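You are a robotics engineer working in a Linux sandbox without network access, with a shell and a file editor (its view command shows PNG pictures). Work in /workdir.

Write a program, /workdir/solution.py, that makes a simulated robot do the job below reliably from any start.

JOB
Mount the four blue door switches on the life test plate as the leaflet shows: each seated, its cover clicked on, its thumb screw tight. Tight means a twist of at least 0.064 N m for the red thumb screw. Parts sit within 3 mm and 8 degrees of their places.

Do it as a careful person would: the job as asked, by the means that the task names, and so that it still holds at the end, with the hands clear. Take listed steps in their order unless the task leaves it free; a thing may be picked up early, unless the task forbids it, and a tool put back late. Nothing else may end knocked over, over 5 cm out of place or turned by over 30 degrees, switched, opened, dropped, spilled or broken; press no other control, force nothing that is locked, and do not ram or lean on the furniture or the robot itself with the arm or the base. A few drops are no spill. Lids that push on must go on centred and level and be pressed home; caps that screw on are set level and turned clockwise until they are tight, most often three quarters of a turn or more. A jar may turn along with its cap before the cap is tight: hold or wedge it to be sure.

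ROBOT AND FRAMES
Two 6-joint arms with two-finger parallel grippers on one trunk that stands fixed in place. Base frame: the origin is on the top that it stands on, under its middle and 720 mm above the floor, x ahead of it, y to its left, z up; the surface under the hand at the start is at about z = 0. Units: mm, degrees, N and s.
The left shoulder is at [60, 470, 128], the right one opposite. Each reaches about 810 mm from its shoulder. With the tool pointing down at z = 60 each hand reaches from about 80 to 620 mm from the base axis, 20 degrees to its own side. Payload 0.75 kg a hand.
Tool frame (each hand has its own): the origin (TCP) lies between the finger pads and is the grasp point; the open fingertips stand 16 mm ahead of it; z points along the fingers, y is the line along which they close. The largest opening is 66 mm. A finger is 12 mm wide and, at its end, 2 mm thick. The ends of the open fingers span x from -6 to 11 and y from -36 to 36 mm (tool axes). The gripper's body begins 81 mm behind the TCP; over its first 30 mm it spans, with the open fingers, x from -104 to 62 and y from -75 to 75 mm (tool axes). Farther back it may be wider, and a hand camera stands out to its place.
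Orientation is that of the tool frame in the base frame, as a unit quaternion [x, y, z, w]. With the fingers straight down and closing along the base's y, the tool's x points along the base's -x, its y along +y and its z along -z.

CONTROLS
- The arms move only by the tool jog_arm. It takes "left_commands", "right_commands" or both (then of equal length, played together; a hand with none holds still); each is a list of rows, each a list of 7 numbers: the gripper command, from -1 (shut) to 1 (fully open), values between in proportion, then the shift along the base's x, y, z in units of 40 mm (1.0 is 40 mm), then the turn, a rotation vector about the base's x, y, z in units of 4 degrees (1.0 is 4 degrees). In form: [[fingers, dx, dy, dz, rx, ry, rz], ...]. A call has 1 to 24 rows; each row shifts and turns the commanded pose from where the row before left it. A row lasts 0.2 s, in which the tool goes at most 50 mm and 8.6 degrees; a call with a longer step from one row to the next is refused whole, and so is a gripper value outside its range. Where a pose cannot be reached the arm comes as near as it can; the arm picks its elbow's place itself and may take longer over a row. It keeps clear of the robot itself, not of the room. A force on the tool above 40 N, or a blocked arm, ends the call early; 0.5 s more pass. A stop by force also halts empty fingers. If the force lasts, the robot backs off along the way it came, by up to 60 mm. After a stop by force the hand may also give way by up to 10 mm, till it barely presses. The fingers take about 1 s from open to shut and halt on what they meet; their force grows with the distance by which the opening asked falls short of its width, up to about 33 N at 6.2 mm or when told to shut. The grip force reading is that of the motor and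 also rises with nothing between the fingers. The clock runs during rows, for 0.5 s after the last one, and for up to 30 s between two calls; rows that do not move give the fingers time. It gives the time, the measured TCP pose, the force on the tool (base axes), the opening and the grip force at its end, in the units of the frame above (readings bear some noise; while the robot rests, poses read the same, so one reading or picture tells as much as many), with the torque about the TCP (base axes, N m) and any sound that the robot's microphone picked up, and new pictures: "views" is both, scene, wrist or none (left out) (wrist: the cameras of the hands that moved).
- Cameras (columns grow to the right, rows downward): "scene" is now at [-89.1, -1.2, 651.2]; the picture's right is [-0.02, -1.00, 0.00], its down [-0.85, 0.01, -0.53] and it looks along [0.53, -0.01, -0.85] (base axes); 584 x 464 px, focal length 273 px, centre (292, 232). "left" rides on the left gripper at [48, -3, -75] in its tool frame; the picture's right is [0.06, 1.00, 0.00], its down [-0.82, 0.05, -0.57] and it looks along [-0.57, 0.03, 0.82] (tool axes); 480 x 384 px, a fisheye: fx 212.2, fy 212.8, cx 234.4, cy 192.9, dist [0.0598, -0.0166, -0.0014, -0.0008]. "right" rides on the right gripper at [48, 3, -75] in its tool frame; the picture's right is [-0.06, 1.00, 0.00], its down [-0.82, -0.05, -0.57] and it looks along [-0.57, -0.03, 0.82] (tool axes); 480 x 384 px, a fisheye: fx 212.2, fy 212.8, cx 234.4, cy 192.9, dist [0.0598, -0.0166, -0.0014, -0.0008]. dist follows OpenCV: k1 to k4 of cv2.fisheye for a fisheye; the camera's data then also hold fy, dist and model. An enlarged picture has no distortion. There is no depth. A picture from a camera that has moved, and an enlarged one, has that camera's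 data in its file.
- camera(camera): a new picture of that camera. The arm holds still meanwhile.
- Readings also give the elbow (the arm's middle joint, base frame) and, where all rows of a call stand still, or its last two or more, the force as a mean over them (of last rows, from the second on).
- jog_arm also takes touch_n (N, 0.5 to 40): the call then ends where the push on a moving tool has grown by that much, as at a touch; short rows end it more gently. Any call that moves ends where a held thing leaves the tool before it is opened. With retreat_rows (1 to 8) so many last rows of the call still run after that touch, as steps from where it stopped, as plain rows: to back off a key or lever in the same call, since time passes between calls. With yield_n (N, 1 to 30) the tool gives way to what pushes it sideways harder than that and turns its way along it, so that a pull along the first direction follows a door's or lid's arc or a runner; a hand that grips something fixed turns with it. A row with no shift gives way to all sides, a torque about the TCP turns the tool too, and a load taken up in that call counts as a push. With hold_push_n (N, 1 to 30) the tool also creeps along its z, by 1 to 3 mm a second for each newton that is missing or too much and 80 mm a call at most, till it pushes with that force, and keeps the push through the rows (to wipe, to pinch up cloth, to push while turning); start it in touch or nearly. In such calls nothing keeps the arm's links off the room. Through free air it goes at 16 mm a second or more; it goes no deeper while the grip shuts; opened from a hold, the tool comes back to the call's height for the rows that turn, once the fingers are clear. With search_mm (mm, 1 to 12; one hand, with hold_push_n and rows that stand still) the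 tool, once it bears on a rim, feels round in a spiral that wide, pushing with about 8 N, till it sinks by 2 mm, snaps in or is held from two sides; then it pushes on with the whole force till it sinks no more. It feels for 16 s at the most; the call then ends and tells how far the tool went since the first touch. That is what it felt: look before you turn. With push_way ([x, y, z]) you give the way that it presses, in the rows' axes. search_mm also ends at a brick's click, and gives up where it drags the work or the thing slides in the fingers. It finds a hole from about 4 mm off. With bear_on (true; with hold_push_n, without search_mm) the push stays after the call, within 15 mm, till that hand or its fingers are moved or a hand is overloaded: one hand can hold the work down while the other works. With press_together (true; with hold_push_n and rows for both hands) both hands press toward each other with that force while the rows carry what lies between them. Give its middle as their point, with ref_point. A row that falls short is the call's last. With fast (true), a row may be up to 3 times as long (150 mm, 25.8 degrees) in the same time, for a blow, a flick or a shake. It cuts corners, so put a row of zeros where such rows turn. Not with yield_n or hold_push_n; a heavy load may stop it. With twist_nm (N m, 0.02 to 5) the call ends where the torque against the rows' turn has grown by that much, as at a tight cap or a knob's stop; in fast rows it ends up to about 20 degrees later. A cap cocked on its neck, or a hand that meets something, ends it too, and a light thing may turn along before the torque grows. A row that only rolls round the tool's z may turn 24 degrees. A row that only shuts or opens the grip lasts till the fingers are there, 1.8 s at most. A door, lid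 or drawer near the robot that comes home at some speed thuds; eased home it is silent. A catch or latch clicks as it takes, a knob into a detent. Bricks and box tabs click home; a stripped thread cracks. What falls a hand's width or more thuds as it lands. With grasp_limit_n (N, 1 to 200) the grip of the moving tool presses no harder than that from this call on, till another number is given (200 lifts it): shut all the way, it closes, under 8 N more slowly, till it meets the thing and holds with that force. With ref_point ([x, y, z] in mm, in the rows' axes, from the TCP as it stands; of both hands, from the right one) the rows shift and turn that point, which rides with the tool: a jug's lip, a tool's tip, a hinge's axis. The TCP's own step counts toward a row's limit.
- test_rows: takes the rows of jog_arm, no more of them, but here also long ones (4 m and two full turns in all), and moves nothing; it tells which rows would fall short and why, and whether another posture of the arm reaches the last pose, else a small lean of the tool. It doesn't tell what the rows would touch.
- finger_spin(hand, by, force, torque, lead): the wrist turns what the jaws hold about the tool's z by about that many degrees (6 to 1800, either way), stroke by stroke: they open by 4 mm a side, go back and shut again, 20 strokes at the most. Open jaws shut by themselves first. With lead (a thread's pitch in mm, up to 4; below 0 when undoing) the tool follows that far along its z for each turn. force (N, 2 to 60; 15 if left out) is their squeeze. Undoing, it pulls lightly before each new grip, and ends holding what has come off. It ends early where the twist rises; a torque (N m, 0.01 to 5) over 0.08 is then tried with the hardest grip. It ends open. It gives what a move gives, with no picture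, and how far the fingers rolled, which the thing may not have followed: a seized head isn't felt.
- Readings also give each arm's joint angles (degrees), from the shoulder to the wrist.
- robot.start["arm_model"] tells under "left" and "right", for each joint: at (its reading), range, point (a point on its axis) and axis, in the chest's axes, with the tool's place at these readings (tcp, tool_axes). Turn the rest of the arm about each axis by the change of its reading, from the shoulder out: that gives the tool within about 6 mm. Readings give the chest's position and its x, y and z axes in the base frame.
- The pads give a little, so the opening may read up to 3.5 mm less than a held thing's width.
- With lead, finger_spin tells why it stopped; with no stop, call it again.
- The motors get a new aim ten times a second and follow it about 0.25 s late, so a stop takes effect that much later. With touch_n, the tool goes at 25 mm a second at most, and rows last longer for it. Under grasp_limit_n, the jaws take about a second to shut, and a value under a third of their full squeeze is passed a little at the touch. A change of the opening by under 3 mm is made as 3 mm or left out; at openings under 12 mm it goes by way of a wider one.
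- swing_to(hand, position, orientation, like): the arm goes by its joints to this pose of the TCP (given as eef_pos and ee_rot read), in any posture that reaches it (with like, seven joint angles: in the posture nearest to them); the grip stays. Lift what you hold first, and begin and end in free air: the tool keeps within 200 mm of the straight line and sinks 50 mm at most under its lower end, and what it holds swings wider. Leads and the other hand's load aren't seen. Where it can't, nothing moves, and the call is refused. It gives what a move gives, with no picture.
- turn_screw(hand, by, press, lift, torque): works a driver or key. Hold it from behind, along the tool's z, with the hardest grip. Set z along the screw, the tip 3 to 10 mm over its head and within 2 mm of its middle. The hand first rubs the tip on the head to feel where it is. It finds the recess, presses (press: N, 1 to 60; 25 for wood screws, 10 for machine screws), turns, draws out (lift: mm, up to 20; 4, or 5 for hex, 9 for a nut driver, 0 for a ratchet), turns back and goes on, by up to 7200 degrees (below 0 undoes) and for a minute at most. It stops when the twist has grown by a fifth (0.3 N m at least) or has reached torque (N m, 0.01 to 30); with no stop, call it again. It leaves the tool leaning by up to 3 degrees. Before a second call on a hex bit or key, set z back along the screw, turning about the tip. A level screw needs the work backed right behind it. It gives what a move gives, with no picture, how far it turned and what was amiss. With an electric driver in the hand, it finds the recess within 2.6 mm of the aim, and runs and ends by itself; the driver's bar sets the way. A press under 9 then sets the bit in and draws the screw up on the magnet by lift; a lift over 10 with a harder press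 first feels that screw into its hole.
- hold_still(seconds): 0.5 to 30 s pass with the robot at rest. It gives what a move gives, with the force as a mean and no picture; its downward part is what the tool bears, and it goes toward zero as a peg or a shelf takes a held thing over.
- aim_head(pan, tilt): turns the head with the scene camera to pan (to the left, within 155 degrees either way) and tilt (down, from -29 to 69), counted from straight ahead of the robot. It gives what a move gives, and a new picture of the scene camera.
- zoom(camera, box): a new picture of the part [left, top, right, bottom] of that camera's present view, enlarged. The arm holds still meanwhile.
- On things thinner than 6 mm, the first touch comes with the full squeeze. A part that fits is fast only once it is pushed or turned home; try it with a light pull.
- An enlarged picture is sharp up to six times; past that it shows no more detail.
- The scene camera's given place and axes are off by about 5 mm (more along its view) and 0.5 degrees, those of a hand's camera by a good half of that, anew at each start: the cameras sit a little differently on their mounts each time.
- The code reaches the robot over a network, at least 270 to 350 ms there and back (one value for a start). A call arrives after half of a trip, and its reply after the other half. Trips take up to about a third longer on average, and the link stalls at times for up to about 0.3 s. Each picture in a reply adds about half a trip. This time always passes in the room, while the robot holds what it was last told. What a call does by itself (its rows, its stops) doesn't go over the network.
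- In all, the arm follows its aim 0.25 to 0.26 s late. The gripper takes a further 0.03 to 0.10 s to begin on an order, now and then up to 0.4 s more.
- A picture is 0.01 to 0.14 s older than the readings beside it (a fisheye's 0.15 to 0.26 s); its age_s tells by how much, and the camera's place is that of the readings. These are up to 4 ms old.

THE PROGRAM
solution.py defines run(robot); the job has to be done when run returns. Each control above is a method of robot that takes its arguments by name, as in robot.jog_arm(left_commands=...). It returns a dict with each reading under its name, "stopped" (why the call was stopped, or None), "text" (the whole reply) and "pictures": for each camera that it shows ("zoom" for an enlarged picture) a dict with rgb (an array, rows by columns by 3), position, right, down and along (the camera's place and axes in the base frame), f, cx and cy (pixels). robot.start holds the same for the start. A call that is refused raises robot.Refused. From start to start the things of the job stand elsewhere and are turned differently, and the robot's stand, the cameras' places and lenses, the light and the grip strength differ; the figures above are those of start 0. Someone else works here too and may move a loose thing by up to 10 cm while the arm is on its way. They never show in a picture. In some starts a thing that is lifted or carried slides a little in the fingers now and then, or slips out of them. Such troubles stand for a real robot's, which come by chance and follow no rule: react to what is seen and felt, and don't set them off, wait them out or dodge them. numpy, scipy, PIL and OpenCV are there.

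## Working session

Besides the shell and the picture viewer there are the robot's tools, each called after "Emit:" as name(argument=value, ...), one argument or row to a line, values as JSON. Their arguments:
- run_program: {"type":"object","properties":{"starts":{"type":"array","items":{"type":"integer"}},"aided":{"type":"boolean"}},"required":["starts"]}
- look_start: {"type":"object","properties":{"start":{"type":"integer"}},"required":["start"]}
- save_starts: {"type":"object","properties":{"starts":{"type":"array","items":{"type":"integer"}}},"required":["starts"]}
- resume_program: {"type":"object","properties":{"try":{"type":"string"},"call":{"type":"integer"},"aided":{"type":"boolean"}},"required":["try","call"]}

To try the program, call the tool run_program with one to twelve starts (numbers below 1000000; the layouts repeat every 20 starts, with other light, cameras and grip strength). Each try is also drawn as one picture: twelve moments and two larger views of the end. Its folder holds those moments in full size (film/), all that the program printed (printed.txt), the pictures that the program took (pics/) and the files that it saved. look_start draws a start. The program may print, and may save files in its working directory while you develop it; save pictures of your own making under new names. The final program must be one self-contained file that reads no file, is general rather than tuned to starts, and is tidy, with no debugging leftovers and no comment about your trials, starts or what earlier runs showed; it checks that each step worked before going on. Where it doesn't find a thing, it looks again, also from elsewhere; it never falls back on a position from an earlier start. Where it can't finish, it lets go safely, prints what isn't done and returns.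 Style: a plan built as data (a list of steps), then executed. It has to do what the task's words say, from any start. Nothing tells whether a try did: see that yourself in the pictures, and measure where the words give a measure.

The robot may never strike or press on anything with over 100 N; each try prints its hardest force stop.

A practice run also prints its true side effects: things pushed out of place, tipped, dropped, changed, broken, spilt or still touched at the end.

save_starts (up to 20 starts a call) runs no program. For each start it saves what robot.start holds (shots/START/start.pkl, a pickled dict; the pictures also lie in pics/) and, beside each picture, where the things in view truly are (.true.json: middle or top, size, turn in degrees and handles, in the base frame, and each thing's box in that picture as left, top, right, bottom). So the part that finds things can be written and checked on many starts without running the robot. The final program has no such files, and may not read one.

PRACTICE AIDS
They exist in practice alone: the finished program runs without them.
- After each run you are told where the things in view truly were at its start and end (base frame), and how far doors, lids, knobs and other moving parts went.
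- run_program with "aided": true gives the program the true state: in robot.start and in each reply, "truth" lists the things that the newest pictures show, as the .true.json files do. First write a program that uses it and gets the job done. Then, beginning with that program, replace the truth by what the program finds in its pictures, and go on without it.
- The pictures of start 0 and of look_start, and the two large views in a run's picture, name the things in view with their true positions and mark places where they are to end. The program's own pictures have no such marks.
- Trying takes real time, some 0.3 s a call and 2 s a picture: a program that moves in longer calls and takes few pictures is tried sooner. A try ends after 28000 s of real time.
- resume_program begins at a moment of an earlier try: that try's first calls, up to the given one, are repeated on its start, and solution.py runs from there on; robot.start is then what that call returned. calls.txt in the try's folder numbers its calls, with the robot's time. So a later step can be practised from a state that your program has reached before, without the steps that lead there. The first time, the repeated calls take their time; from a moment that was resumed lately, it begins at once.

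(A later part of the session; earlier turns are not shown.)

Emit:
run_program(
  starts=[86,87,88,89,90,91,92,93,94,95,96,97],
)

```text
start 86: the program ran to its end; ended at 1543 s after 853 calls; force stops 0; side effects: none; picture: runs/043_start86/film.png
truly, at the start (base frame, mm): blue door switch middle [361.0, -19.0, 10.0], turned 134.0 degrees; blue door switch middle [191.0, 155.0, 14.0], turned 109.0 degrees; blue door switch middle [247.0, 53.0, 8.0], turned 97.0 degrees; blue door switch middle [119.0, 135.0, 8.0], turned -22.0 degrees; grey switch cover middle [130.0, -30.0, 8.0], turned 169.0 degrees; red thumb screw middle [437.0, 371.0, 10.0], turned -174.0 degrees; grey switch cover middle [266.0, -124.0, 8.0], turned 155.0 degrees; red thumb screw middle [201.0, 88.0, 10.0], turned -95.0 degrees; grey switch cover middle [384.0, -211.0, 8.0], turned -128.0 degrees; red thumb screw middle [437.0, 304.0, 10.0], turned -8.0 degrees; grey switch cover middle [398.0, -124.0, 8.0], turned -81.0 degrees; red thumb screw middle [393.0, 127.0, 10.0], turned -7.0 degrees; switch plunger middle [247.0, 51.0, 32.0], slid to 0.0 (shut 0.0, open 8.0); boot tip middle [278.0, -130.0, 18.0], slid to 0.0 (shut 0.0, open 4.0); boot tip middle [144.0, -33.0, 18.0], slid to 0.0 (shut 0.0, open 4.0); switch plunger middle [195.0, 142.0, 34.0], slid to 0.0 (shut 0.0, open 8.0)
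truly, at the end (base frame, mm): blue door switch middle [314.0, 128.0, 28.0], turned 0.0 degrees; blue door switch middle [314.0, 76.0, 28.0], turned -2.0 degrees; blue door switch middle [314.0, 24.0, 28.0], turned 0.0 degrees; blue door switch middle [314.0, -28.0, 28.0], turned 0.0 degrees; grey switch cover middle [314.0, 128.0, 45.0], turned 0.0 degrees; red thumb screw middle [327.0, 24.0, 53.0], turned 15.0 degrees; grey switch cover middle [314.0, 24.0, 45.0], turned 0.0 degrees; red thumb screw middle [327.0, -28.0, 53.0], turned 47.0 degrees; grey switch cover middle [314.0, -28.0, 45.0], turned 0.0 degrees; red thumb screw middle [328.0, 128.0, 53.0], turned 139.0 degrees; grey switch cover middle [314.0, 76.0, 45.0], turned -2.0 degrees; red thumb screw middle [327.0, 76.0, 53.0], turned 168.0 degrees; brown switch housing middle [290.0, -568.0, 18.0], turned -78.0 degrees; steel switch plate middle [314.0, -305.0, 21.0], turned -180.0 degrees; black rubber boot middle [388.0, -570.0, 11.0], turned -90.0 degrees; coil spring middle [373.0, -319.0, 23.0], turned -90.0 degrees
truly, parts that move: switch plunger slides from 0 (shut) to 8 (open) mm: 0 at the start, 0 to 7.3 on the way, 0 at the end; boot tip slides from 0 (shut) to 4 (open) mm: 0 at the start, 0 to 0 on the way, 0 at the end
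seat the switch at FL: dropped on purpose
click on the cover at RR: dropped on purpose
put in the screw at FR: dropped on purpose
all done at 1543.2 calls 853

start 87: the program ran to its end; ended at 1818 s after 998 calls; force stops 0; side effects: none; picture: runs/043_start87/film.png
truly, at the start (base frame, mm): blue door switch middle [169.0, 131.0, 8.0], turned 72.0 degrees; blue door switch middle [110.0, 106.0, 14.0], turned 77.0 degrees; blue door switch middle [359.0, 252.0, 11.0], turned -168.0 degrees; blue door switch middle [155.0, 255.0, 8.0], turned -45.0 degrees; grey switch cover middle [342.0, -129.0, 8.0], turned -175.0 degrees; red thumb screw middle [345.0, 14.0, 10.0], turned -111.0 degrees; grey switch cover middle [451.0, -169.0, 8.0], turned 52.0 degrees; red thumb screw middle [256.0, 192.0, 13.0], turned -163.0 degrees; grey switch cover middle [236.0, 41.0, 8.0], turned 89.0 degrees; red thumb screw middle [431.0, -74.0, 10.0], turned -32.0 degrees; grey switch cover middle [263.0, -60.0, 8.0], turned -124.0 degrees; red thumb screw middle [361.0, -28.0, 10.0], turned 163.0 degrees; boot tip middle [356.0, -128.0, 18.0], slid to 0.0 (shut 0.0, open 4.0); boot tip middle [271.0, -49.0, 18.0], slid to 0.0 (shut 0.0, open 4.0); steel switch plate middle [314.0, -205.0, 21.0], turned -180.0 degrees; white plunger middle [373.0, -193.0, 19.0], turned -90.0 degrees
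truly, at the end (base frame, mm): blue door switch middle [314.0, 72.0, 28.0], turned 1.0 degrees; blue door switch middle [314.0, 176.0, 28.0], turned 0.0 degrees; blue door switch middle [314.0, 124.0, 28.0], turned 0.0 degrees; blue door switch middle [314.0, 228.0, 28.0], turned 0.0 degrees; grey switch cover middle [314.0, 176.0, 45.0], turned 0.0 degrees; red thumb screw middle [327.0, 228.0, 53.0], turned 4.0 degrees; grey switch cover middle [314.0, 228.0, 45.0], turned 0.0 degrees; red thumb screw middle [327.0, 176.0, 53.0], turned -24.0 degrees; grey switch cover middle [314.0, 124.0, 45.0], turned 0.0 degrees; red thumb screw middle [327.0, 72.0, 53.0], turned -75.0 degrees; grey switch cover middle [314.0, 72.0, 45.0], turned 0.0 degrees; red thumb screw middle [327.0, 124.0, 53.0], turned -100.0 degrees; brown switch housing middle [290.0, -468.0, 18.0], turned -78.0 degrees; black rubber boot middle [388.0, -470.0, 11.0], turned -90.0 degrees; switch carrier middle [343.0, 350.0, 8.0], turned -90.0 degrees; boot tip middle [300.0, 228.0, 55.0], slid to 0.0 (shut 0.0, open 4.0)
truly, parts that move: boot tip slides from 0 (shut) to 4 (open) mm: 0 at the start, 0 to 0.1 on the way, 0 at the end; switch plunger slides from 0 (shut) to 8 (open) mm: 0 at the start, 0 to 8 on the way, 0 at the end
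seat the switch at FR: dropped on purpose
seat the switch at FL: the fingers do not get round the switch
click on the cover at FR: dropped on purpose
click on the cover at FL: no cover could be taken as it lay
put in the screw at FR: dropped on purpose
all done at 1818.2 calls 998

start 88: the program ran to its end; ended at 1445 s after 831 calls; force stops 0; side effects: none; picture: runs/043_start88/film.png
truly, at the start (base frame, mm): blue door switch middle [359.0, 134.0, 10.0], turned -160.0 degrees; blue door switch middle [220.0, 217.0, 14.0], turned 169.0 degrees; blue door switch middle [192.0, 342.0, 8.0], turned -153.0 degrees; blue door switch middle [441.0, 310.0, 8.0], turned -90.0 degrees; grey switch cover middle [155.0, 65.0, 8.0], turned 56.0 degrees; red thumb screw middle [257.0, 164.0, 10.0], turned -130.0 degrees; grey switch cover middle [364.0, -132.0, 8.0], turned -150.0 degrees; red thumb screw middle [302.0, 370.0, 10.0], turned -107.0 degrees; grey switch cover middle [448.0, 172.0, 8.0], turned -147.0 degrees; red thumb screw middle [166.0, 1.0, 10.0], turned -139.0 degrees; grey switch cover middle [210.0, -71.0, 8.0], turned 116.0 degrees; red thumb screw middle [402.0, -70.0, 10.0], turned 165.0 degrees; boot tip middle [376.0, -125.0, 18.0], slid to 0.0 (shut 0.0, open 4.0); switch plunger middle [234.0, 215.0, 34.0], slid to 0.0 (shut 0.0, open 8.0); boot tip middle [216.0, -83.0, 18.0], slid to 0.0 (shut 0.0, open 4.0); switch carrier middle [343.0, 250.0, 8.0], turned -90.0 degrees
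truly, at the end (base frame, mm): blue door switch middle [314.0, 24.0, 28.0], turned 0.0 degrees; blue door switch middle [314.0, -28.0, 28.0], turned -1.0 degrees; blue door switch middle [314.0, 76.0, 28.0], turned 0.0 degrees; blue door switch middle [314.0, 128.0, 28.0], turned -1.0 degrees; grey switch cover middle [314.0, 76.0, 45.0], turned -1.0 degrees; red thumb screw middle [327.0, 128.0, 53.0], turned 60.0 degrees; grey switch cover middle [314.0, -28.0, 45.0], turned -1.0 degrees; red thumb screw middle [327.0, 24.0, 53.0], turned 19.0 degrees; grey switch cover middle [314.0, 128.0, 45.0], turned -1.0 degrees; red thumb screw middle [327.0, 76.0, 53.0], turned 38.0 degrees; grey switch cover middle [314.0, 24.0, 45.0], turned 0.0 degrees; red thumb screw middle [328.0, -28.0, 53.0], turned -52.0 degrees; brown switch housing middle [290.0, -568.0, 18.0], turned -78.0 degrees; steel switch plate middle [314.0, -305.0, 21.0], turned -180.0 degrees; black rubber boot middle [388.0, -570.0, 11.0], turned -90.0 degrees; coil spring middle [373.0, -319.0, 23.0], turned -90.0 degrees
truly, parts that move: boot tip slides from 0 (shut) to 4 (open) mm: 0 at the start, 0 to 0 on the way, 0 at the end; switch plunger slides from 0 (shut) to 8 (open) mm: 0 at the start, 0 to 6.7 on the way, 0 at the end
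seat the switch at FR: dropped on purpose
seat the switch at FL: no switch could be taken as it lay
click on the cover at FR: dropped on purpose
put in the screw at RR: dropped on purpose
all done at 1444.5 calls 831

start 89: the program ran to its end; ended at 2929 s after 1459 calls; force stops 0; side effects: life cover is still touched; picture: runs/043_start89/film.png
truly, at the start (base frame, mm): blue door switch middle [192.0, 131.0, 8.0], turned 147.0 degrees; blue door switch middle [157.0, 302.0, 14.0], turned 27.0 degrees; blue door switch middle [444.0, 179.0, 8.0], turned 107.0 degrees; blue door switch middle [79.0, 122.0, 8.0], turned -32.0 degrees; grey switch cover middle [191.0, -42.0, 8.0], turned -28.0 degrees; red thumb screw middle [350.0, -82.0, 10.0], turned -32.0 degrees; grey switch cover middle [347.0, -177.0, 8.0], turned 156.0 degrees; red thumb screw middle [399.0, 181.0, 10.0], turned 68.0 degrees; grey switch cover middle [284.0, -178.0, 8.0], turned -93.0 degrees; red thumb screw middle [257.0, 32.0, 10.0], turned 165.0 degrees; grey switch cover middle [149.0, -224.0, 8.0], turned 50.0 degrees; red thumb screw middle [206.0, 41.0, 10.0], turned -167.0 degrees; boot tip middle [284.0, -164.0, 18.0], slid to 0.0 (shut 0.0, open 4.0); boot tip middle [360.0, -183.0, 18.0], slid to 0.0 (shut 0.0, open 4.0); boot tip middle [179.0, -35.0, 18.0], slid to 0.0 (shut 0.0, open 4.0); screw holder middle [418.0, 50.0, 8.0], turned -90.0 degrees
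truly, at the end (base frame, mm): blue door switch middle [314.0, 128.0, 28.0], turned 1.0 degrees; blue door switch middle [314.0, 24.0, 28.0], turned 1.0 degrees; blue door switch middle [314.0, -28.0, 28.0], turned 1.0 degrees; blue door switch middle [314.0, 75.0, 28.0], turned -2.0 degrees; grey switch cover middle [314.0, 75.0, 45.0], turned -3.0 degrees; red thumb screw middle [350.0, -82.0, 10.0], turned -32.0 degrees; grey switch cover middle [266.0, 517.0, 210.0], turned 1.0 degrees; red thumb screw middle [428.0, 202.0, 10.0], turned -74.0 degrees; grey switch cover middle [314.0, 24.0, 45.0], turned 0.0 degrees; red thumb screw middle [257.0, 32.0, 10.0], turned 165.0 degrees; grey switch cover middle [314.0, -28.0, 45.0], turned 1.0 degrees; red thumb screw middle [206.0, 41.0, 10.0], turned -167.0 degrees; boot tip middle [253.0, 526.0, 206.0], slid to -0.0 (shut 0.0, open 4.0); brown switch housing middle [290.0, -568.0, 18.0], turned -78.0 degrees; black rubber boot middle [388.0, -570.0, 11.0], turned -90.0 degrees; steel switch plate middle [314.0, -305.0, 21.0], turned -180.0 degrees
truly, parts that move: boot tip slides from 0 (shut) to 4 (open) mm: 0 at the start, 0 to 3.9 on the way, -0 at the end; switch plunger slides from 0 (shut) to 8 (open) mm: 0 at the start, 0 to 7.7 on the way, 0 at the end
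seat the switch at FL: dropped on purpose
seat the switch at FL: no switch could be taken as it lay
click on the cover at RL: dropped on purpose
click on the cover at FL: no cover could be taken as it lay
click on the cover at FL: a cover could not be made out as it lay
click on the cover at FL: a cover could not be made out as it lay
click on the cover at FL: no cover is in view
click on the cover at FL: no cover is in view
click on the cover at FL: no cover is in view
click on the cover at FL: no cover is in view
click on the cover at FL: no cover is in view
click on the cover at FL: no cover is in view
click on the cover at FL: no cover is in view
click on the cover at FL: no cover is in view
click on the cover at FL: no cover is in view
not done: click on the cover at FL at 2928.5 calls 1459

start 90: the program ran to its end; ended at 1852 s after 1051 calls; force stops 1, the hardest at 42 N; side effects: none; picture: runs/043_start90/film.png
truly, at the start (base frame, mm): blue door switch middle [147.0, 73.0, 8.0], turned 146.0 degrees; blue door switch middle [237.0, 279.0, 14.0], turned -85.0 degrees; blue door switch middle [182.0, 262.0, 8.0], turned -15.0 degrees; blue door switch middle [370.0, 364.0, 8.0], turned -118.0 degrees; grey switch cover middle [313.0, -143.0, 8.0], turned -163.0 degrees; red thumb screw middle [218.0, -14.0, 10.0], turned -33.0 degrees; grey switch cover middle [173.0, -106.0, 8.0], turned 95.0 degrees; red thumb screw middle [227.0, 174.0, 10.0], turned -89.0 degrees; grey switch cover middle [505.0, -168.0, 8.0], turned 154.0 degrees; red thumb screw middle [384.0, -109.0, 10.0], turned 65.0 degrees; grey switch cover middle [314.0, -59.0, 8.0], turned 75.0 degrees; red thumb screw middle [449.0, 232.0, 10.0], turned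 163.0 degrees; boot tip middle [310.0, -73.0, 18.0], slid to 0.0 (shut 0.0, open 4.0); boot tip middle [326.0, -139.0, 18.0], slid to 0.0 (shut 0.0, open 4.0); switch plunger middle [236.0, 293.0, 34.0], slid to 0.0 (shut 0.0, open 8.0); white plunger middle [373.0, -243.0, 19.0], turned -90.0 degrees
truly, at the end (base frame, mm): blue door switch middle [314.0, 126.0, 28.0], turned 0.0 degrees; blue door switch middle [314.0, 178.0, 28.0], turned 0.0 degrees; blue door switch middle [314.0, 22.0, 28.0], turned -2.0 degrees; blue door switch middle [314.0, 74.0, 28.0], turned 1.0 degrees; grey switch cover middle [314.0, 22.0, 45.0], turned -2.0 degrees; red thumb screw middle [327.0, 126.0, 53.0], turned 171.0 degrees; grey switch cover middle [314.0, 126.0, 45.0], turned 0.0 degrees; red thumb screw middle [327.0, 22.0, 53.0], turned 34.0 degrees; grey switch cover middle [314.0, 178.0, 45.0], turned -1.0 degrees; red thumb screw middle [327.0, 74.0, 53.0], turned -92.0 degrees; grey switch cover middle [314.0, 74.0, 45.0], turned 1.0 degrees; red thumb screw middle [327.0, 178.0, 53.0], turned 19.0 degrees; brown switch housing middle [290.0, -518.0, 18.0], turned -78.0 degrees; black rubber boot middle [388.0, -520.0, 11.0], turned -90.0 degrees; switch carrier middle [343.0, 300.0, 8.0], turned -90.0 degrees; steel switch plate middle [314.0, -255.0, 21.0], turned -180.0 degrees
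truly, parts that move: boot tip slides from 0 (shut) to 4 (open) mm: 0 at the start, 0 to 0 on the way, 0 at the end; switch plunger slides from 0 (shut) to 8 (open) mm: 0 at the start, 0 to 8 on the way, 0 at the end
seat the switch at FR: dropped on purpose
click on the cover at RL: dropped on purpose
put in the screw at RL: dropped on purpose
all done at 1851.5 calls 1051

start 91: the program ran to its end; ended at 1628 s after 905 calls; force stops 0; side effects: none; picture: runs/043_start91/film.png
truly, at the start (base frame, mm): blue door switch middle [261.0, 326.0, 8.0], turned -71.0 degrees; blue door switch middle [261.0, 162.0, 14.0], turned -46.0 degrees; blue door switch middle [208.0, 326.0, 8.0], turned -103.0 degrees; blue door switch middle [195.0, 170.0, 8.0], turned 21.0 degrees; grey switch cover middle [191.0, -21.0, 8.0], turned -34.0 degrees; red thumb screw middle [396.0, 185.0, 10.0], turned 64.0 degrees; grey switch cover middle [51.0, -77.0, 8.0], turned -33.0 degrees; red thumb screw middle [322.0, 394.0, 10.0], turned 115.0 degrees; grey switch cover middle [291.0, -211.0, 8.0], turned -157.0 degrees; red thumb screw middle [119.0, 111.0, 10.0], turned 53.0 degrees; grey switch cover middle [401.0, -144.0, 8.0], turned 6.0 degrees; red thumb screw middle [248.0, 25.0, 10.0], turned -114.0 degrees; black rubber boot middle [388.0, -570.0, 11.0], turned -90.0 degrees; leaflet middle [587.0, -470.0, 133.0], turned -90.0 degrees; brown switch housing middle [290.0, -568.0, 18.0], turned -78.0 degrees; coil spring middle [373.0, -319.0, 23.0], turned -90.0 degrees
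truly, at the end (base frame, mm): blue door switch middle [314.0, 76.0, 28.0], turned -2.0 degrees; blue door switch middle [314.0, -28.0, 28.0], turned 0.0 degrees; blue door switch middle [314.0, 128.0, 28.0], turned 0.0 degrees; blue door switch middle [314.0, 25.0, 28.0], turned 2.0 degrees; grey switch cover middle [314.0, 76.0, 45.0], turned -1.0 degrees; red thumb screw middle [327.0, 128.0, 53.0], turned -102.0 degrees; grey switch cover middle [314.0, 128.0, 45.0], turned -1.0 degrees; red thumb screw middle [328.0, -28.0, 53.0], turned 46.0 degrees; grey switch cover middle [314.0, -28.0, 45.0], turned 0.0 degrees; red thumb screw middle [327.0, 24.0, 53.0], turned 95.0 degrees; grey switch cover middle [314.0, 24.0, 45.0], turned 1.0 degrees; red thumb screw middle [328.0, 76.0, 53.0], turned -44.0 degrees; brown switch housing middle [290.0, -568.0, 18.0], turned -78.0 degrees; steel switch plate middle [314.0, -305.0, 21.0], turned -180.0 degrees; black rubber boot middle [388.0, -570.0, 11.0], turned -90.0 degrees; red tape gun middle [162.0, 662.0, 29.0], turned 6.0 degrees
truly, parts that move: switch plunger slides from 0 (shut) to 8 (open) mm: 0 at the start, 0 to 5.9 on the way, 0 at the end; boot tip slides from 0 (shut) to 4 (open) mm: 0 at the start, 0 to 0 on the way, 0 at the end
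seat the switch at FR: dropped on purpose
click on the cover at RR: dropped on purpose
put in the screw at RL: the screw is not where it was
put in the screw at RL: dropped on purpose
put in the screw at RL: the fingers shut to 41.4 mm on the screw
put in the screw at RL: the fingers do not get round the screw
put in the screw at RL: no screw could be taken as it lay
all done at 1627.6 calls 905

start 92: the program ran to its end; ended at 1468 s after 845 calls; force stops 0; side effects: none; picture: runs/043_start92/film.png
truly, at the start (base frame, mm): blue door switch middle [385.0, 271.0, 8.0], turned -172.0 degrees; blue door switch middle [157.0, 344.0, 14.0], turned -43.0 degrees; blue door switch middle [461.0, 332.0, 8.0], turned -23.0 degrees; blue door switch middle [383.0, 193.0, 8.0], turned 169.0 degrees; grey switch cover middle [167.0, 27.0, 8.0], turned 135.0 degrees; red thumb screw middle [461.0, 123.0, 10.0], turned 136.0 degrees; grey switch cover middle [205.0, -110.0, 8.0], turned 51.0 degrees; red thumb screw middle [434.0, -96.0, 10.0], turned 17.0 degrees; grey switch cover middle [150.0, 138.0, 8.0], turned -165.0 degrees; red thumb screw middle [285.0, 176.0, 10.0], turned -21.0 degrees; grey switch cover middle [327.0, -114.0, 8.0], turned -77.0 degrees; red thumb screw middle [247.0, 60.0, 10.0], turned -116.0 degrees; black rubber boot middle [388.0, -570.0, 11.0], turned -90.0 degrees; leaflet middle [587.0, -470.0, 133.0], turned -90.0 degrees; brown switch housing middle [290.0, -568.0, 18.0], turned -78.0 degrees; coil spring middle [373.0, -319.0, 23.0], turned -90.0 degrees
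truly, at the end (base frame, mm): blue door switch middle [314.0, 128.0, 28.0], turned 0.0 degrees; blue door switch middle [314.0, 76.0, 28.0], turned 1.0 degrees; blue door switch middle [314.0, 24.0, 28.0], turned 0.0 degrees; blue door switch middle [314.0, -28.0, 28.0], turned 1.0 degrees; grey switch cover middle [314.0, 128.0, 45.0], turned 0.0 degrees; red thumb screw middle [327.0, 128.0, 53.0], turned -98.0 degrees; grey switch cover middle [314.0, 24.0, 45.0], turned 0.0 degrees; red thumb screw middle [327.0, -28.0, 53.0], turned -95.0 degrees; grey switch cover middle [314.0, 76.0, 45.0], turned 1.0 degrees; red thumb screw middle [328.0, 24.0, 53.0], turned 42.0 degrees; grey switch cover middle [314.0, -28.0, 45.0], turned 1.0 degrees; red thumb screw middle [327.0, 76.0, 53.0], turned -131.0 degrees; brown switch housing middle [290.0, -568.0, 18.0], turned -78.0 degrees; steel switch plate middle [314.0, -305.0, 21.0], turned -180.0 degrees; black rubber boot middle [388.0, -570.0, 11.0], turned -90.0 degrees; coil spring middle [373.0, -319.0, 23.0], turned -90.0 degrees
truly, parts that move: switch plunger slides from 0 (shut) to 8 (open) mm: 0 at the start, 0 to 0.2 on the way, 0 at the end; boot tip slides from 0 (shut) to 4 (open) mm: 0 at the start, 0 to 0 on the way, 0 at the end
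seat the switch at RL: dropped on purpose
click on the cover at RR: the cover is not where it was
click on the cover at RL: dropped on purpose
put in the screw at FR: dropped on purpose
all done at 1467.9 calls 845

start 93: the program ran to its end; ended at 1761 s after 983 calls; force stops 0; side effects: none; picture: runs/043_start93/film.png
truly, at the start (base frame, mm): blue door switch middle [294.0, 414.0, 8.0], turned 137.0 degrees; blue door switch middle [134.0, 46.0, 14.0], turned -39.0 degrees; blue door switch middle [216.0, 198.0, 8.0], turned 36.0 degrees; blue door switch middle [330.0, 336.0, 8.0], turned -174.0 degrees; grey switch cover middle [94.0, -180.0, 8.0], turned 0.0 degrees; red thumb screw middle [424.0, 90.0, 10.0], turned 128.0 degrees; grey switch cover middle [529.0, -203.0, 8.0], turned -72.0 degrees; red thumb screw middle [443.0, 343.0, 10.0], turned -172.0 degrees; grey switch cover middle [222.0, -165.0, 8.0], turned 95.0 degrees; red thumb screw middle [137.0, 120.0, 10.0], turned -6.0 degrees; grey switch cover middle [425.0, -89.0, 8.0], turned -78.0 degrees; red thumb screw middle [103.0, 162.0, 10.0], turned -5.0 degrees; screw holder middle [368.0, 50.0, 8.0], turned -90.0 degrees; switch plunger middle [124.0, 55.0, 34.0], slid to 0.0 (shut 0.0, open 8.0); boot tip middle [223.0, -179.0, 18.0], slid to 0.0 (shut 0.0, open 4.0); switch plunger middle [214.0, 196.0, 32.0], slid to 0.0 (shut 0.0, open 8.0)
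truly, at the end (base frame, mm): blue door switch middle [264.0, 76.0, 28.0], turned 0.0 degrees; blue door switch middle [264.0, 128.0, 28.0], turned -1.0 degrees; blue door switch middle [264.0, -28.0, 28.0], turned 0.0 degrees; blue door switch middle [264.0, 24.0, 28.0], turned 0.0 degrees; grey switch cover middle [263.0, 24.0, 45.0], turned 1.0 degrees; red thumb screw middle [277.0, 24.0, 53.0], turned 67.0 degrees; grey switch cover middle [264.0, 76.0, 45.0], turned 0.0 degrees; red thumb screw middle [277.0, -28.0, 53.0], turned 45.0 degrees; grey switch cover middle [264.0, -28.0, 45.0], turned 0.0 degrees; red thumb screw middle [278.0, 76.0, 53.0], turned 13.0 degrees; grey switch cover middle [264.0, 128.0, 45.0], turned -1.0 degrees; red thumb screw middle [277.0, 128.0, 53.0], turned -16.0 degrees; brown switch housing middle [240.0, -568.0, 18.0], turned -78.0 degrees; black rubber boot middle [338.0, -570.0, 11.0], turned -90.0 degrees; steel switch plate middle [264.0, -305.0, 21.0], turned -180.0 degrees; coil spring middle [323.0, -319.0, 23.0], turned -90.0 degrees
truly, parts that move: switch plunger slides from 0 (shut) to 8 (open) mm: 0 at the start, 0 to 7.9 on the way, 0 at the end; boot tip slides from 0 (shut) to 4 (open) mm: 0 at the start, 0 to 0 on the way, 0 at the end
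seat the switch at FL: dropped on purpose
seat the switch at FL: no switch could be taken as it lay
click on the cover at RL: dropped on purpose
click on the cover at FR: the fingers shut to 0.0 mm on the cover
put in the screw at FL: dropped on purpose
all done at 1760.5 calls 983

start 94: the program ran to its end; ended at 1568 s after 880 calls; force stops 0; side effects: none; picture: runs/043_start94/film.png
truly, at the start (base frame, mm): blue door switch middle [167.0, 166.0, 8.0], turned -40.0 degrees; blue door switch middle [170.0, 243.0, 14.0], turned 146.0 degrees; blue door switch middle [340.0, 177.0, 8.0], turned -161.0 degrees; blue door switch middle [83.0, 278.0, 8.0], turned -159.0 degrees; grey switch cover middle [368.0, -112.0, 8.0], turned 110.0 degrees; red thumb screw middle [307.0, -235.0, 10.0], turned 6.0 degrees; grey switch cover middle [168.0, 105.0, 8.0], turned -164.0 degrees; red thumb screw middle [299.0, -103.0, 10.0], turned 153.0 degrees; grey switch cover middle [458.0, 185.0, 8.0], turned 42.0 degrees; red thumb screw middle [466.0, -109.0, 10.0], turned -35.0 degrees; grey switch cover middle [228.0, -183.0, 8.0], turned -90.0 degrees; red thumb screw middle [139.0, -11.0, 10.0], turned 143.0 degrees; boot tip middle [228.0, -169.0, 18.0], slid to 0.0 (shut 0.0, open 4.0); screw holder middle [418.0, 50.0, 8.0], turned -90.0 degrees; boot tip middle [181.0, 108.0, 18.0], slid to 0.0 (shut 0.0, open 4.0); switch plunger middle [165.0, 168.0, 32.0], slid to 0.0 (shut 0.0, open 8.0)
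truly, at the end (base frame, mm): blue door switch middle [314.0, -28.0, 28.0], turned 1.0 degrees; blue door switch middle [314.0, 128.0, 28.0], turned 1.0 degrees; blue door switch middle [314.0, 24.0, 28.0], turned 1.0 degrees; blue door switch middle [314.0, 76.0, 28.0], turned 0.0 degrees; grey switch cover middle [314.0, 24.0, 45.0], turned 0.0 degrees; red thumb screw middle [327.0, 128.0, 53.0], turned 4.0 degrees; grey switch cover middle [314.0, 128.0, 45.0], turned 1.0 degrees; red thumb screw middle [327.0, -28.0, 53.0], turned -71.0 degrees; grey switch cover middle [314.0, 76.0, 45.0], turned 0.0 degrees; red thumb screw middle [327.0, 76.0, 53.0], turned 17.0 degrees; grey switch cover middle [314.0, -28.0, 45.0], turned 0.0 degrees; red thumb screw middle [327.0, 24.0, 53.0], turned -86.0 degrees; brown switch housing middle [290.0, -568.0, 18.0], turned -78.0 degrees; black rubber boot middle [388.0, -570.0, 11.0], turned -90.0 degrees; steel switch plate middle [314.0, -305.0, 21.0], turned -180.0 degrees; coil spring middle [373.0, -319.0, 23.0], turned -90.0 degrees
truly, parts that move: boot tip slides from 0 (shut) to 4 (open) mm: 0 at the start, 0 to 0.1 on the way, 0 at the end; switch plunger slides from 0 (shut) to 8 (open) mm: 0 at the start, 0 to 6.2 on the way, 0 at the end
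seat the switch at RR: dropped on purpose
click on the cover at FR: dropped on purpose
put in the screw at RR: dropped on purpose
all done at 1567.5 calls 880

start 95: the program ran to its end; ended at 1740 s after 980 calls; force stops 0; side effects: none; picture: runs/043_start95/film.png
truly, at the start (base frame, mm): blue door switch middle [245.0, 20.0, 8.0], turned -56.0 degrees; blue door switch middle [198.0, 300.0, 14.0], turned 55.0 degrees; blue door switch middle [342.0, 400.0, 8.0], turned 133.0 degrees; blue door switch middle [429.0, -68.0, 8.0], turned -14.0 degrees; grey switch cover middle [149.0, 96.0, 8.0], turned -81.0 degrees; red thumb screw middle [392.0, 334.0, 10.0], turned 18.0 degrees; grey switch cover middle [331.0, -135.0, 8.0], turned 71.0 degrees; red thumb screw middle [436.0, -204.0, 10.0], turned -78.0 degrees; grey switch cover middle [106.0, -53.0, 8.0], turned -45.0 degrees; red thumb screw middle [428.0, -128.0, 10.0], turned 84.0 degrees; grey switch cover middle [195.0, -264.0, 8.0], turned 149.0 degrees; red thumb screw middle [213.0, -32.0, 10.0], turned -174.0 degrees; switch plunger middle [221.0, 20.0, 10.0], slid to 0.0 (shut 0.0, open 8.0); screw holder middle [418.0, 50.0, 8.0], turned -90.0 degrees; boot tip middle [147.0, 109.0, 18.0], slid to 0.0 (shut 0.0, open 4.0); boot tip middle [326.0, -148.0, 18.0], slid to 0.0 (shut 0.0, open 4.0)
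truly, at the end (base frame, mm): blue door switch middle [314.0, 76.0, 28.0], turned -1.0 degrees; blue door switch middle [314.0, -28.0, 28.0], turned 0.0 degrees; blue door switch middle [314.0, 128.0, 28.0], turned 0.0 degrees; blue door switch middle [314.0, 24.0, 28.0], turned 2.0 degrees; grey switch cover middle [314.0, 128.0, 45.0], turned -1.0 degrees; red thumb screw middle [327.0, 76.0, 53.0], turned -147.0 degrees; grey switch cover middle [314.0, 24.0, 45.0], turned 1.0 degrees; red thumb screw middle [328.0, -28.0, 53.0], turned -84.0 degrees; grey switch cover middle [314.0, 76.0, 45.0], turned 0.0 degrees; red thumb screw middle [327.0, 24.0, 53.0], turned -103.0 degrees; grey switch cover middle [313.0, -28.0, 45.0], turned 0.0 degrees; red thumb screw middle [327.0, 128.0, 53.0], turned 140.0 degrees; brown switch housing middle [290.0, -568.0, 18.0], turned -78.0 degrees; steel switch plate middle [314.0, -305.0, 21.0], turned -180.0 degrees; black rubber boot middle [388.0, -570.0, 11.0], turned -90.0 degrees; red tape gun middle [161.0, 662.0, 29.0], turned 6.0 degrees
truly, parts that move: switch plunger slides from 0 (shut) to 8 (open) mm: 0 at the start, 0 to 7 on the way, 0 at the end; boot tip slides from 0 (shut) to 4 (open) mm: 0 at the start, 0 to 0 on the way, 0 at the end
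seat the switch at RL: dropped on purpose
seat the switch at FL: the switch is not where it was
click on the cover at RL: dropped on purpose
put in the screw at FR: dropped on purpose
all done at 1739.7 calls 980

start 96: the program ran to its end; ended at 1610 s after 911 calls; force stops 0; side effects: none; picture: runs/043_start96/film.png
truly, at the start (base frame, mm): blue door switch middle [393.0, 226.0, 8.0], turned -14.0 degrees; blue door switch middle [181.0, 239.0, 14.0], turned 83.0 degrees; blue door switch middle [387.0, 374.0, 8.0], turned 119.0 degrees; blue door switch middle [233.0, 402.0, 8.0], turned 39.0 degrees; grey switch cover middle [130.0, 159.0, 8.0], turned -174.0 degrees; red thumb screw middle [87.0, 315.0, 10.0], turned -113.0 degrees; grey switch cover middle [135.0, 68.0, 8.0], turned -21.0 degrees; red thumb screw middle [280.0, 235.0, 10.0], turned 113.0 degrees; grey switch cover middle [106.0, -4.0, 8.0], turned 150.0 degrees; red thumb screw middle [321.0, 139.0, 10.0], turned 69.0 degrees; grey switch cover middle [184.0, -21.0, 8.0], turned 162.0 degrees; red thumb screw middle [240.0, -89.0, 10.0], turned 37.0 degrees; leaflet middle [537.0, -420.0, 133.0], turned -90.0 degrees; black rubber boot middle [338.0, -520.0, 11.0], turned -90.0 degrees; brown switch housing middle [240.0, -518.0, 18.0], turned -78.0 degrees; switch plunger middle [231.0, 400.0, 32.0], slid to 0.0 (shut 0.0, open 8.0)
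truly, at the end (base frame, mm): blue door switch middle [264.0, 178.0, 28.0], turned 0.0 degrees; blue door switch middle [264.0, 22.0, 28.0], turned -1.0 degrees; blue door switch middle [264.0, 74.0, 28.0], turned -1.0 degrees; blue door switch middle [264.0, 126.0, 28.0], turned 2.0 degrees; grey switch cover middle [264.0, 73.0, 45.0], turned -1.0 degrees; red thumb screw middle [278.0, 126.0, 53.0], turned -27.0 degrees; grey switch cover middle [264.0, 126.0, 45.0], turned 2.0 degrees; red thumb screw middle [277.0, 22.0, 53.0], turned -133.0 degrees; grey switch cover middle [264.0, 178.0, 45.0], turned 0.0 degrees; red thumb screw middle [277.0, 178.0, 53.0], turned 21.0 degrees; grey switch cover middle [264.0, 22.0, 45.0], turned -1.0 degrees; red thumb screw middle [277.0, 74.0, 53.0], turned 43.0 degrees; brown switch housing middle [240.0, -518.0, 18.0], turned -78.0 degrees; black rubber boot middle [338.0, -520.0, 11.0], turned -90.0 degrees; switch carrier middle [293.0, 300.0, 8.0], turned -90.0 degrees; coil spring middle [323.0, -269.0, 23.0], turned -90.0 degrees
truly, parts that move: switch plunger slides from 0 (shut) to 8 (open) mm: 0 at the start, 0 to 6.9 on the way, 0 at the end; boot tip slides from 0 (shut) to 4 (open) mm: 0 at the start, 0 to 0 on the way, 0 at the end
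seat the switch at FL: dropped on purpose
click on the cover at FR: the part slipped out of the left hand
put in the screw at FR: dropped on purpose
put in the screw at FL: no screw could be taken as it lay
all done at 1610.2 calls 911

start 97: the program ran to its end; ended at 318 s after 171 calls; force stops 4, the hardest at 44 N; side effects: none; picture: runs/043_start97/film.png
truly, at the start (base frame, mm): blue door switch middle [177.0, 326.0, 8.0], turned 36.0 degrees; blue door switch middle [199.0, 84.0, 14.0], turned 76.0 degrees; blue door switch middle [254.0, 44.0, 8.0], turned 101.0 degrees; blue door switch middle [168.0, 172.0, 11.0], turned 109.0 degrees; grey switch cover middle [295.0, -99.0, 8.0], turned 165.0 degrees; red thumb screw middle [394.0, 248.0, 10.0], turned -135.0 degrees; grey switch cover middle [427.0, -111.0, 8.0], turned -47.0 degrees; red thumb screw middle [478.0, 294.0, 10.0], turned -89.0 degrees; grey switch cover middle [457.0, -261.0, 8.0], turned -85.0 degrees; red thumb screw middle [382.0, 101.0, 10.0], turned -15.0 degrees; grey switch cover middle [252.0, -193.0, 8.0], turned -2.0 degrees; red thumb screw middle [445.0, 170.0, 10.0], turned 77.0 degrees; switch plunger middle [255.0, 41.0, 32.0], slid to 0.0 (shut 0.0, open 8.0); boot tip middle [308.0, -103.0, 18.0], slid to 0.0 (shut 0.0, open 4.0); switch plunger middle [195.0, 70.0, 34.0], slid to 0.0 (shut 0.0, open 8.0); boot tip middle [418.0, -101.0, 18.0], slid to 0.0 (shut 0.0, open 4.0)
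truly, at the end (base frame, mm): blue door switch middle [177.0, 326.0, 8.0], turned 36.0 degrees; blue door switch middle [299.0, 50.0, 20.0], turned -2.0 degrees; blue door switch middle [254.0, 44.0, 8.0], turned 100.0 degrees; blue door switch middle [168.0, 172.0, 11.0], turned 109.0 degrees; grey switch cover middle [295.0, -99.0, 8.0], turned 165.0 degrees; red thumb screw middle [394.0, 248.0, 10.0], turned -135.0 degrees; grey switch cover middle [427.0, -111.0, 8.0], turned -47.0 degrees; red thumb screw middle [478.0, 294.0, 10.0], turned -89.0 degrees; grey switch cover middle [457.0, -261.0, 8.0], turned -85.0 degrees; red thumb screw middle [382.0, 101.0, 10.0], turned -15.0 degrees; grey switch cover middle [252.0, -193.0, 8.0], turned -2.0 degrees; red thumb screw middle [445.0, 170.0, 10.0], turned 77.0 degrees; switch plunger middle [284.0, 30.0, 21.0], slid to 0.0 (shut 0.0, open 8.0); switch plunger middle [255.0, 41.0, 32.0], slid to 0.0 (shut 0.0, open 8.0); screw holder middle [418.0, 50.0, 8.0], turned -90.0 degrees; boot tip middle [308.0, -103.0, 18.0], slid to 0.0 (shut 0.0, open 4.0)
truly, parts that move: switch plunger slides from 0 (shut) to 8 (open) mm: 0 at the start, 0 to 1 on the way, 0 at the end; boot tip slides from 0 (shut) to 4 (open) mm: 0 at the start, 0 to 0 on the way, 0 at the end
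seat the switch at RR: dropped on purpose
seat the switch at RR: no switch could be taken as it lay
seat the switch at RR: the left arm was held up (stopped in row 5 (left hand): the force on the tool passed its limit at 44 N (the readings are from after the stop); the commanded pose is now the measured one)
free the hands: the left arm was held up (stopped in row 7 (left hand): the force on the tool passed its limit at 44 N (the readings are from after the stop); the commanded pose is now the measured one)
free the hands: the left arm was held up (stopped in row 7 (left hand): the force on the tool passed its limit at 43 N (the readings are from after the stop); the commanded pose is now the measured one)
free the hands: the left arm was held up (stopped in row 7 (left hand): the force on the tool passed its limit at 43 N (the readings are from after the stop); the commanded pose is now the measured one)
free the hands: the part slipped out of the left hand
not done: seat the switch at RR at 318.0 calls 171
```

```bash
cd /workdir; cp safe_solution.py solution.py; n=$(grep -n "FORCED DROP" runs/043_start97/dev.txt | head -1 | cut -d: -f1); sed -n "$((n)),\$p" runs/043_start97/dev.txt | cut -c1-220; ls runs/043_start97/*.jpg | tail -20
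```

```text
  86  160.6 FORCED DROP ('switch', 'RR') (6, 43, 42)
  87  161.9       opening 32.3 -> 32.3 moved [ 0.2  0.1 -1.5] F [ 0.5 -0.6  0.3] grip 0.1
  88  163.7 TROUBLE seat the switch at RR : dropped on purpose
  88  163.7 recover
  89  164.8       anchor left moved [0.2 0.2 0.1] [ 0.1 -0.1 -0.1] F [-1.3  3.0 -0.5] [ 0.4 -0.4 -1.3]
  90  167.2       glide z132.5 err [0.4 1.3 0.9] F [ 1.0 -0.1 -2.1] open 66.1
  91  168.3       anchor right moved [ 0.9 -1.0  1.2] [ 0.0 -0.2 -0.2] F [-0.1  0.0 -1.1] [ 1.2 -0.8  0.8]
  93  174.3       anchor left moved [-0.6  2.0  0.2] [0.0 0.1 0.7] F [-1.5  0.0 -0.1] [-0.6 -0.1 -1.3]
  93  174.3     travel left 2 to [240.2 473.2 216.6] err [-1.3 -0.0 -2.4] 6.0s
  93  174.3 ===== 4 seat the switch at RR cpu 10
 100  174.3 survey 2.6s missing [1, 0, 0] sw(161,178,15|16) sw(247,51,12|28) sw(171,333,12|29) sc(374,106,9|89) sc(387,253,9|90) sc(471,299,9|89) sc(437,175,9|90) co(448,-253,9|2) co(244,-188,9|2) co(419,-105,9|2) co(288
 100  174.3   suspects switch [(12, 8, 16)]
 102  187.0       anchor left moved [ 0.9 -1.3 -0.9] [-0.2 -0.2  0.1] F [-1.0  3.0 -1.4] [-1.7  1.9  0.4]
 102  187.0     travel left 1 to [305.7  61.7  78.2] err [ 0.5 -1.2  2.2] 12.7s
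 103  187.0   seek sw(307,60,26|148) q0.56 (0.11 0.20 0.14 0.21 0.18 0.16 0.10 0.20 0.16 0.24 0.22 0.60 0.16 0.25 0.28 0.23 0.14 0.17 0.16 0.21 0.26 0.23 0.12 0.28 0.20 0.22 0.22 0.30 0.24 0.16 0.15 0.60 0.24 0.27 0.28 0
 103  187.0   choose 1 None 0.4s
 105  194.6       anchor left moved [-0.1 -0.0  0.7] [-0.1 -0.0  0.0] F [-0.2 -0.2 -1.5] [-0.5  0.3 -1.4]
 105  194.6     travel left 1 to [306.3  61.2 108.2] err [-0.7  0.3  1.7] 7.6s
 106  194.6   inspect sw(307,61,25|149) q0.63 (0.63 0.63 0.13 0.23 0.17 0.21 0.29) moved [ 0.2  0.6 -0.5] [1.4 0.4 0.2] 0.4s low 11.4
 106  194.6   choose 1 None 0.5s
 106  194.6 PUSH at [14.3  6.3 26.0] ('left', array([58.3,  6.3, 31.0]), array([-77.7,   6.3,  31.0]), 'tilt 0', array([55.0, 34.0, 68.0, -2.0, 77.0, 54.0])) 1.4s
 108  200.0       anchor left moved [ 0.6 -0.7 -0.1] [-0.1 -0.1 -0.1] F [-1.9  2.5 -0.6] [-1.4  2.2  0.7]
 108  200.0     travel left 1 to [354.3  61.4  80.9] err [ 0.6 -0.3  1.9] 5.4s
 109  201.3       glide z79.0 err [0.4 0.1 1.5] F [ 0.2  0.2 -0.4] open 3.4
 110  203.1       glide z71.0 err [-0.1  0.3  1.0] F [ 0.0 -0.6  0.9] open 3.4
 111  204.8       glide z63.0 err [-0.1  0.4  0.9] F [ 0.5 -0.7  1.1] open 3.4
 112  206.6       glide z55.0 err [ 0.1 -0.1  0.9] F [ 0.5 -0.8  0.6] open 3.4
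 113  208.3       glide z47.0 err [-0.4  0.4  0.7] F [ 0.5 -0.9  0.5] open 3.4
 114  209.8       glide z47.0 err [-0.2  0.4  1.0] F [ 2.8 -3.5 -0.6] open 3.4
 115  211.3       glide z47.0 err [0.1 0.4 0.3] F [ 3.3 -3.0 -0.6] open 3.4
 116  213.0       glide z47.0 err [0.4 0.6 1.8] F [ 1.9 -3.4  0.1] open 3.4
 117  214.7       glide z47.0 err [ 0.6 -0.2  0.7] F [ 2.9 -3.6 -0.8] open 3.4
 118  216.4       glide z47.0 err [ 0.1 -0.4  0.3] F [ 2.4 -3.8 -1.0] open 3.4
 119  218.1       glide z47.0 err [-0.7 -0.4  0.4] F [ 1.9 -3.8 -0.1] open 3.4
 120  219.7       glide z47.0 err [-1.2 -0.9  0.8] F [ 1.4 -2.8 -1.4] open 3.4
 121  221.3       glide z47.0 err [-0.8  0.7  0.0] F [ 2.5 -2.8 -0.3] open 3.4
 122  222.9       glide z47.0 err [-0.3  0.2  0.2] F [ 2.2 -3.7 -0.2] open 3.4
 123  224.4       glide z47.0 err [-0.9  0.7  0.0] F [ 1.5 -2.0  0.0] open 3.4
 124  225.9       glide z47.0 err [0.5 0.7 1.1] F [ 2.5 -3.6  0.2] open 3.4
 125  227.7       glide z47.0 err [ 0.2 -0.3  0.5] F [ 1.6 -3.4 -1.3] open 3.4
 126  229.4       glide z47.0 err [0.8 0.2 1.0] F [ 2.0 -2.6 -0.7] open 3.4
 127  231.1       glide z47.0 err [-0.1 -0.2  0.4] F [ 2.6 -3.1 -1.3] open 3.4
 128  232.7       glide z47.0 err [ 0.3 -0.4  1.0] F [ 2.3 -4.1 -0.2] open 3.4
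 129  234.3       glide z47.0 err [0.2 0.1 0.4] F [ 0.9 -2.4 -0.5] open 3.4
 130  236.1       glide z47.0 err [-0.3 -0.3  1.1] F [ 1.3 -3.7 -0.3] open 3.4
 131  237.2       anchor left moved [-0.2  0.3  0.0] [ 0.0 -0.0  0.0] F [ 1.3 -3.7 -0.3] [-0.6 -0.3 -1.0]
 132  240.0       glide z84.1 err [-0.1  0.7  0.6] F [-0.1 -0.4 -2.0] open 3.4
 132  240.0 TROUBLE seat the switch at RR : no switch could be taken as it lay
 132  240.0 recover
 133  241.1       anchor left moved [-0.1 -0.1  0.4] [ 0.0  0.0 -0.0] F [-0.1 -0.4 -2.0] [ 0.4 -1.4 -0.2]
 134  243.4       glide z130.2 err [ 0.2  1.0 -0.4] F [ 0.3  0.5 -2.5] open 3.4
 135  244.6       anchor right moved [-1.2  0.9 -1.1] [-0.0  0.1  0.0] F [ 1.2 -0.8  0.8] [-0.3  1.3 -0.6]
 137  251.0       anchor left moved [ 0.2  0.1 -0.0] [ 0.0 -0.1  0.1] F [ 0.0 -0.6 -0.1] [-0.6 -0.7 -0.6]
 137  251.0     travel left 2 to [240.3 472.6 218.2] err [-1.3 -0.6 -0.8] 6.4s
 137  251.0 ===== 4 seat the switch at RR cpu 20
 144  251.0 survey 2.8s missing [1, 0, 0] sw(247,51,12|28) sw(161,178,15|16) sw(171,333,12|29) sc(374,106,9|89) sc(387,253,9|90) sc(437,175,9|90) sc(471,299,9|89) co(448,-253,9|2) co(244,-188,9|2) co(419,-105,9|2) co(288
 144  251.0   suspects switch [(-17, 1, 20)]
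 146  264.0       anchor left moved [ 0.7 -1.1 -0.1] [-0.2 -0.2  0.1] F [-1.4  3.5 -1.0] [-0.3  2.1  1.6]
 146  264.0     travel left 1 to [275.9  56.0  80.4] err [ 0.4 -0.6  0.4] 13.0s
 147  264.0   seek sw(285,50,19|85) q0.50 (0.24 0.09 0.15 0.13 0.31 0.30 0.33 0.22 0.40 0.29 0.47 0.35 0.35 0.32 0.49 0.45 0.16 0.28 0.30 0.43 0.36 0.22 0.18 0.30 0.22 0.15 0.29 0.27 0.44 0.23 0.52 0.33 0.48 0.30 0.50 0.
 147  264.0   choose 1 l sw(285,50) p1 o54 t19 q[ 56  26  95  17  46 -51]->S(185,100) t19 c73.5 0.7s
 149  276.1       anchor left moved [-0.2  0.3 -0.9] [ 0.0 -0.0  0.0] F [0.1 0.0 1.7] [-0.3 -0.4  0.0]
 149  276.1     travel left 3 to [291.3  59.1  75.7] err [-0.2 -1.2  2.1] 12.1s
 150  276.1   inspect sw(285,50,20|84) q0.60 (0.59 0.60 0.21 0.18 0.23 0.25 0.40 0.31 0.31 0.22 0.27 0.25 0.60 0.59 0.53 0.26 0.58 0.38 0.33 0.33 0.26 0.25 0.23 0.23 0.30 0.28 0.27 0.26 0.28 0.29 0.23 0.27 0.59 0.58 0.58
 150  276.1   choose 1 l sw(285,50) p1 o54 t30 q[ 54  22 104  34  35 -68]->S(185,-50) t29 c71.6 0.8s
 151  283.8       glide z55.6 err [-0.2  0.6 -0.1] F [ 1.7 -2.2 -0.6] open 54.0
 152  285.7       glide z41.8 err [-0.3  1.0  0.3] F [-1.9  2.1 -0.1] open 54.0
 153  287.1       glide z34.0 err [-0.2  1.5  0.1] F [-1.7  1.1  0.6] open 54.0
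 154  288.4       glide z31.4 err [1.7 0.2 1.7] F [-0.2  0.7  0.7] open 54.0
 155  289.8       glide z31.4 err [ 0.9 -0.2  1.5] F [0.7 0.8 1.4] open 54.0
 156  291.1       glide z31.4 err [ 0.6 -0.3  1.6] F [-0.5  0.5  1.1] open 54.0
 157  292.4       glide z31.4 err [ 0.6 -0.3  1.2] F [0.3 2.6 2.7] open 54.0
 158  298.4       opening 0 -> 44.1 moved [ 3.6  0.9 -1.0] F [-0.8  1.5  3.3] grip 32.2
 159  300.2     said jog_arm ['stops so far: 1, the hardest at 44 N', 'stopped in row 5 (left hand): the force on the tool passed its limit at 44 N (the readings are from after the stop); the commanded pose is now the me
 160  301.3     said swing_to ['stops so far: 1, the hardest at 44 N']
 160  301.3       anchor left moved [-0.9 -0.5 -0.3] [ 0.1 -0.1 -0.2] F [-5.0  1.1  2.2] [-0.8 -1.5  0.0]
 160  301.3       glide z67.4 err [  3.7  -1.4 -29.9] F [-0.8 -1.5  0.0] open 45.6
 160  301.3 TROUBLE seat the switch at RR : the left arm was held up (stopped in row 5 (left hand): the force on the tool passed its limit at 44 N (the readings are from after the stop); the commanded pose is now the mea
 160  301.3 recover
 161  302.4     said swing_to ['stops so far: 1, the hardest at 44 N']
 161  302.4       anchor left moved [-0.0  0.1 -0.0] [-0.0 -0.0  0.0] F [-0.8 -1.5  0.0] [ 0.8 -1.1 -1.7]
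 162  304.5     said jog_arm ['stops so far: 2, the hardest at 44 N', 'stopped in row 7 (left hand): the force on the tool passed its limit at 44 N (the readings are from after the stop); the commanded pose is now the me
 163  305.6     said swing_to ['stops so far: 2, the hardest at 44 N']
 163  305.6       anchor left moved [ 0.5 -0.4  0.2] [-0.1 -0.2  0.1] F [-0.7  1.1  0.2] [ 0.6 -1.2 -1.4]
 163  305.6       glide z65.5 err [  0.2   0.2 -27.0] F [ 0.6 -1.2 -1.4] open 45.2
 163  305.6 TROUBLE free the hands : the left arm was held up (stopped in row 7 (left hand): the force on the tool passed its limit at 44 N (the readings are from after the stop); the commanded pose is now the measured o
 163  305.6 recover
 164  306.6     said swing_to ['stops so far: 2, the hardest at 44 N']
 164  306.6       anchor left moved [-0.1 -0.0  0.0] [0.0 0.0 0.0] F [ 0.6 -1.2 -1.4] [ 1.1 -2.7 -2.8]
 165  308.9     said jog_arm ['stops so far: 3, the hardest at 44 N', 'stopped in row 7 (left hand): the force on the tool passed its limit at 43 N (the readings are from after the stop); the commanded pose is now the me
 166  310.0     said swing_to ['stops so far: 3, the hardest at 44 N']
 166  310.0       anchor left moved [-0.9 -0.9  0.3] [-0.1 -0.1 -0.1] F [ 1.1 -0.4 -0.2] [ 0.6 -1.8 -1.5]
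 166  310.0       glide z66.6 err [ -0.1  -0.8 -26.1] F [ 0.6 -1.8 -1.5] open 45.2
 166  310.0 TROUBLE free the hands : the left arm was held up (stopped in row 7 (left hand): the force on the tool passed its limit at 43 N (the readings are from after the stop); the commanded pose is now the measured o
 166  310.0 recover
 167  311.1     said swing_to ['stops so far: 3, the hardest at 44 N']
 167  311.1       anchor left moved [-0.0  0.1 -0.0] [-0.0 -0.0  0.0] F [ 0.6 -1.8 -1.5] [ 1.3 -2.4 -1.5]
 168  313.4     said jog_arm ['stops so far: 4, the hardest at 44 N', 'stopped in row 7 (left hand): the force on the tool passed its limit at 43 N (the readings are from after the stop); the commanded pose is now the me
 169  314.6     said swing_to ['stops so far: 4, the hardest at 44 N']
 169  314.6       anchor left moved [-0.7 -0.8  0.2] [ 0.0  0.0 -0.0] F [-3.5  0.3  0.3] [-0.9  0.7  2.1]
 169  314.6       glide z68.6 err [ -0.1  -0.1 -23.5] F [-0.9  0.7  2.1] open 44.1
 169  314.6 TROUBLE free the hands : the left arm was held up (stopped in row 7 (left hand): the force on the tool passed its limit at 43 N (the readings are from after the stop); the commanded pose is now the measured o
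 169  314.6 recover
 170  315.7     said swing_to ['stops so far: 4, the hardest at 44 N']
 170  315.7       anchor left moved [-0.3 -0.1  0.0] [-0.0  0.2 -0.0] F [-0.9  0.7  2.1] [-1.4  0.4  0.9]
 171  318.0     said jog_arm ['stops so far: 4, the hardest at 44 N']
 171  318.0       glide z73.1 err [-1.7  1.1 -0.8] F [-0.1  0.3 -1.9] open 0.0
 171  318.0 TROUBLE free the hands : the part slipped out of the left hand
 171  318.0 END cpu 34 ['seat the switch at RR']
runs/043_start97/o0021_survey.jpg
runs/043_start97/o0026_cal.jpg
runs/043_start97/o0030_cal.jpg
runs/043_start97/o0033_cal.jpg
runs/043_start97/o0037_cal.jpg
runs/043_start97/o0041_cal.jpg
runs/043_start97/o0048_cal.jpg
runs/043_start97/o0052_cal.jpg
runs/043_start97/o0055_cal.jpg
runs/043_start97/o0059_cal.jpg
runs/043_start97/o0063_cal.jpg
runs/043_start97/o0073_survey.jpg
runs/043_start97/o0076_inspect.jpg
runs/043_start97/o0084_hand.jpg
runs/043_start97/o0100_survey.jpg
runs/043_start97/o0103_seek.jpg
runs/043_start97/o0106_inspect.jpg
runs/043_start97/o0144_survey.jpg
runs/043_start97/o0147_seek.jpg
runs/043_start97/o0150_inspect.jpg
```

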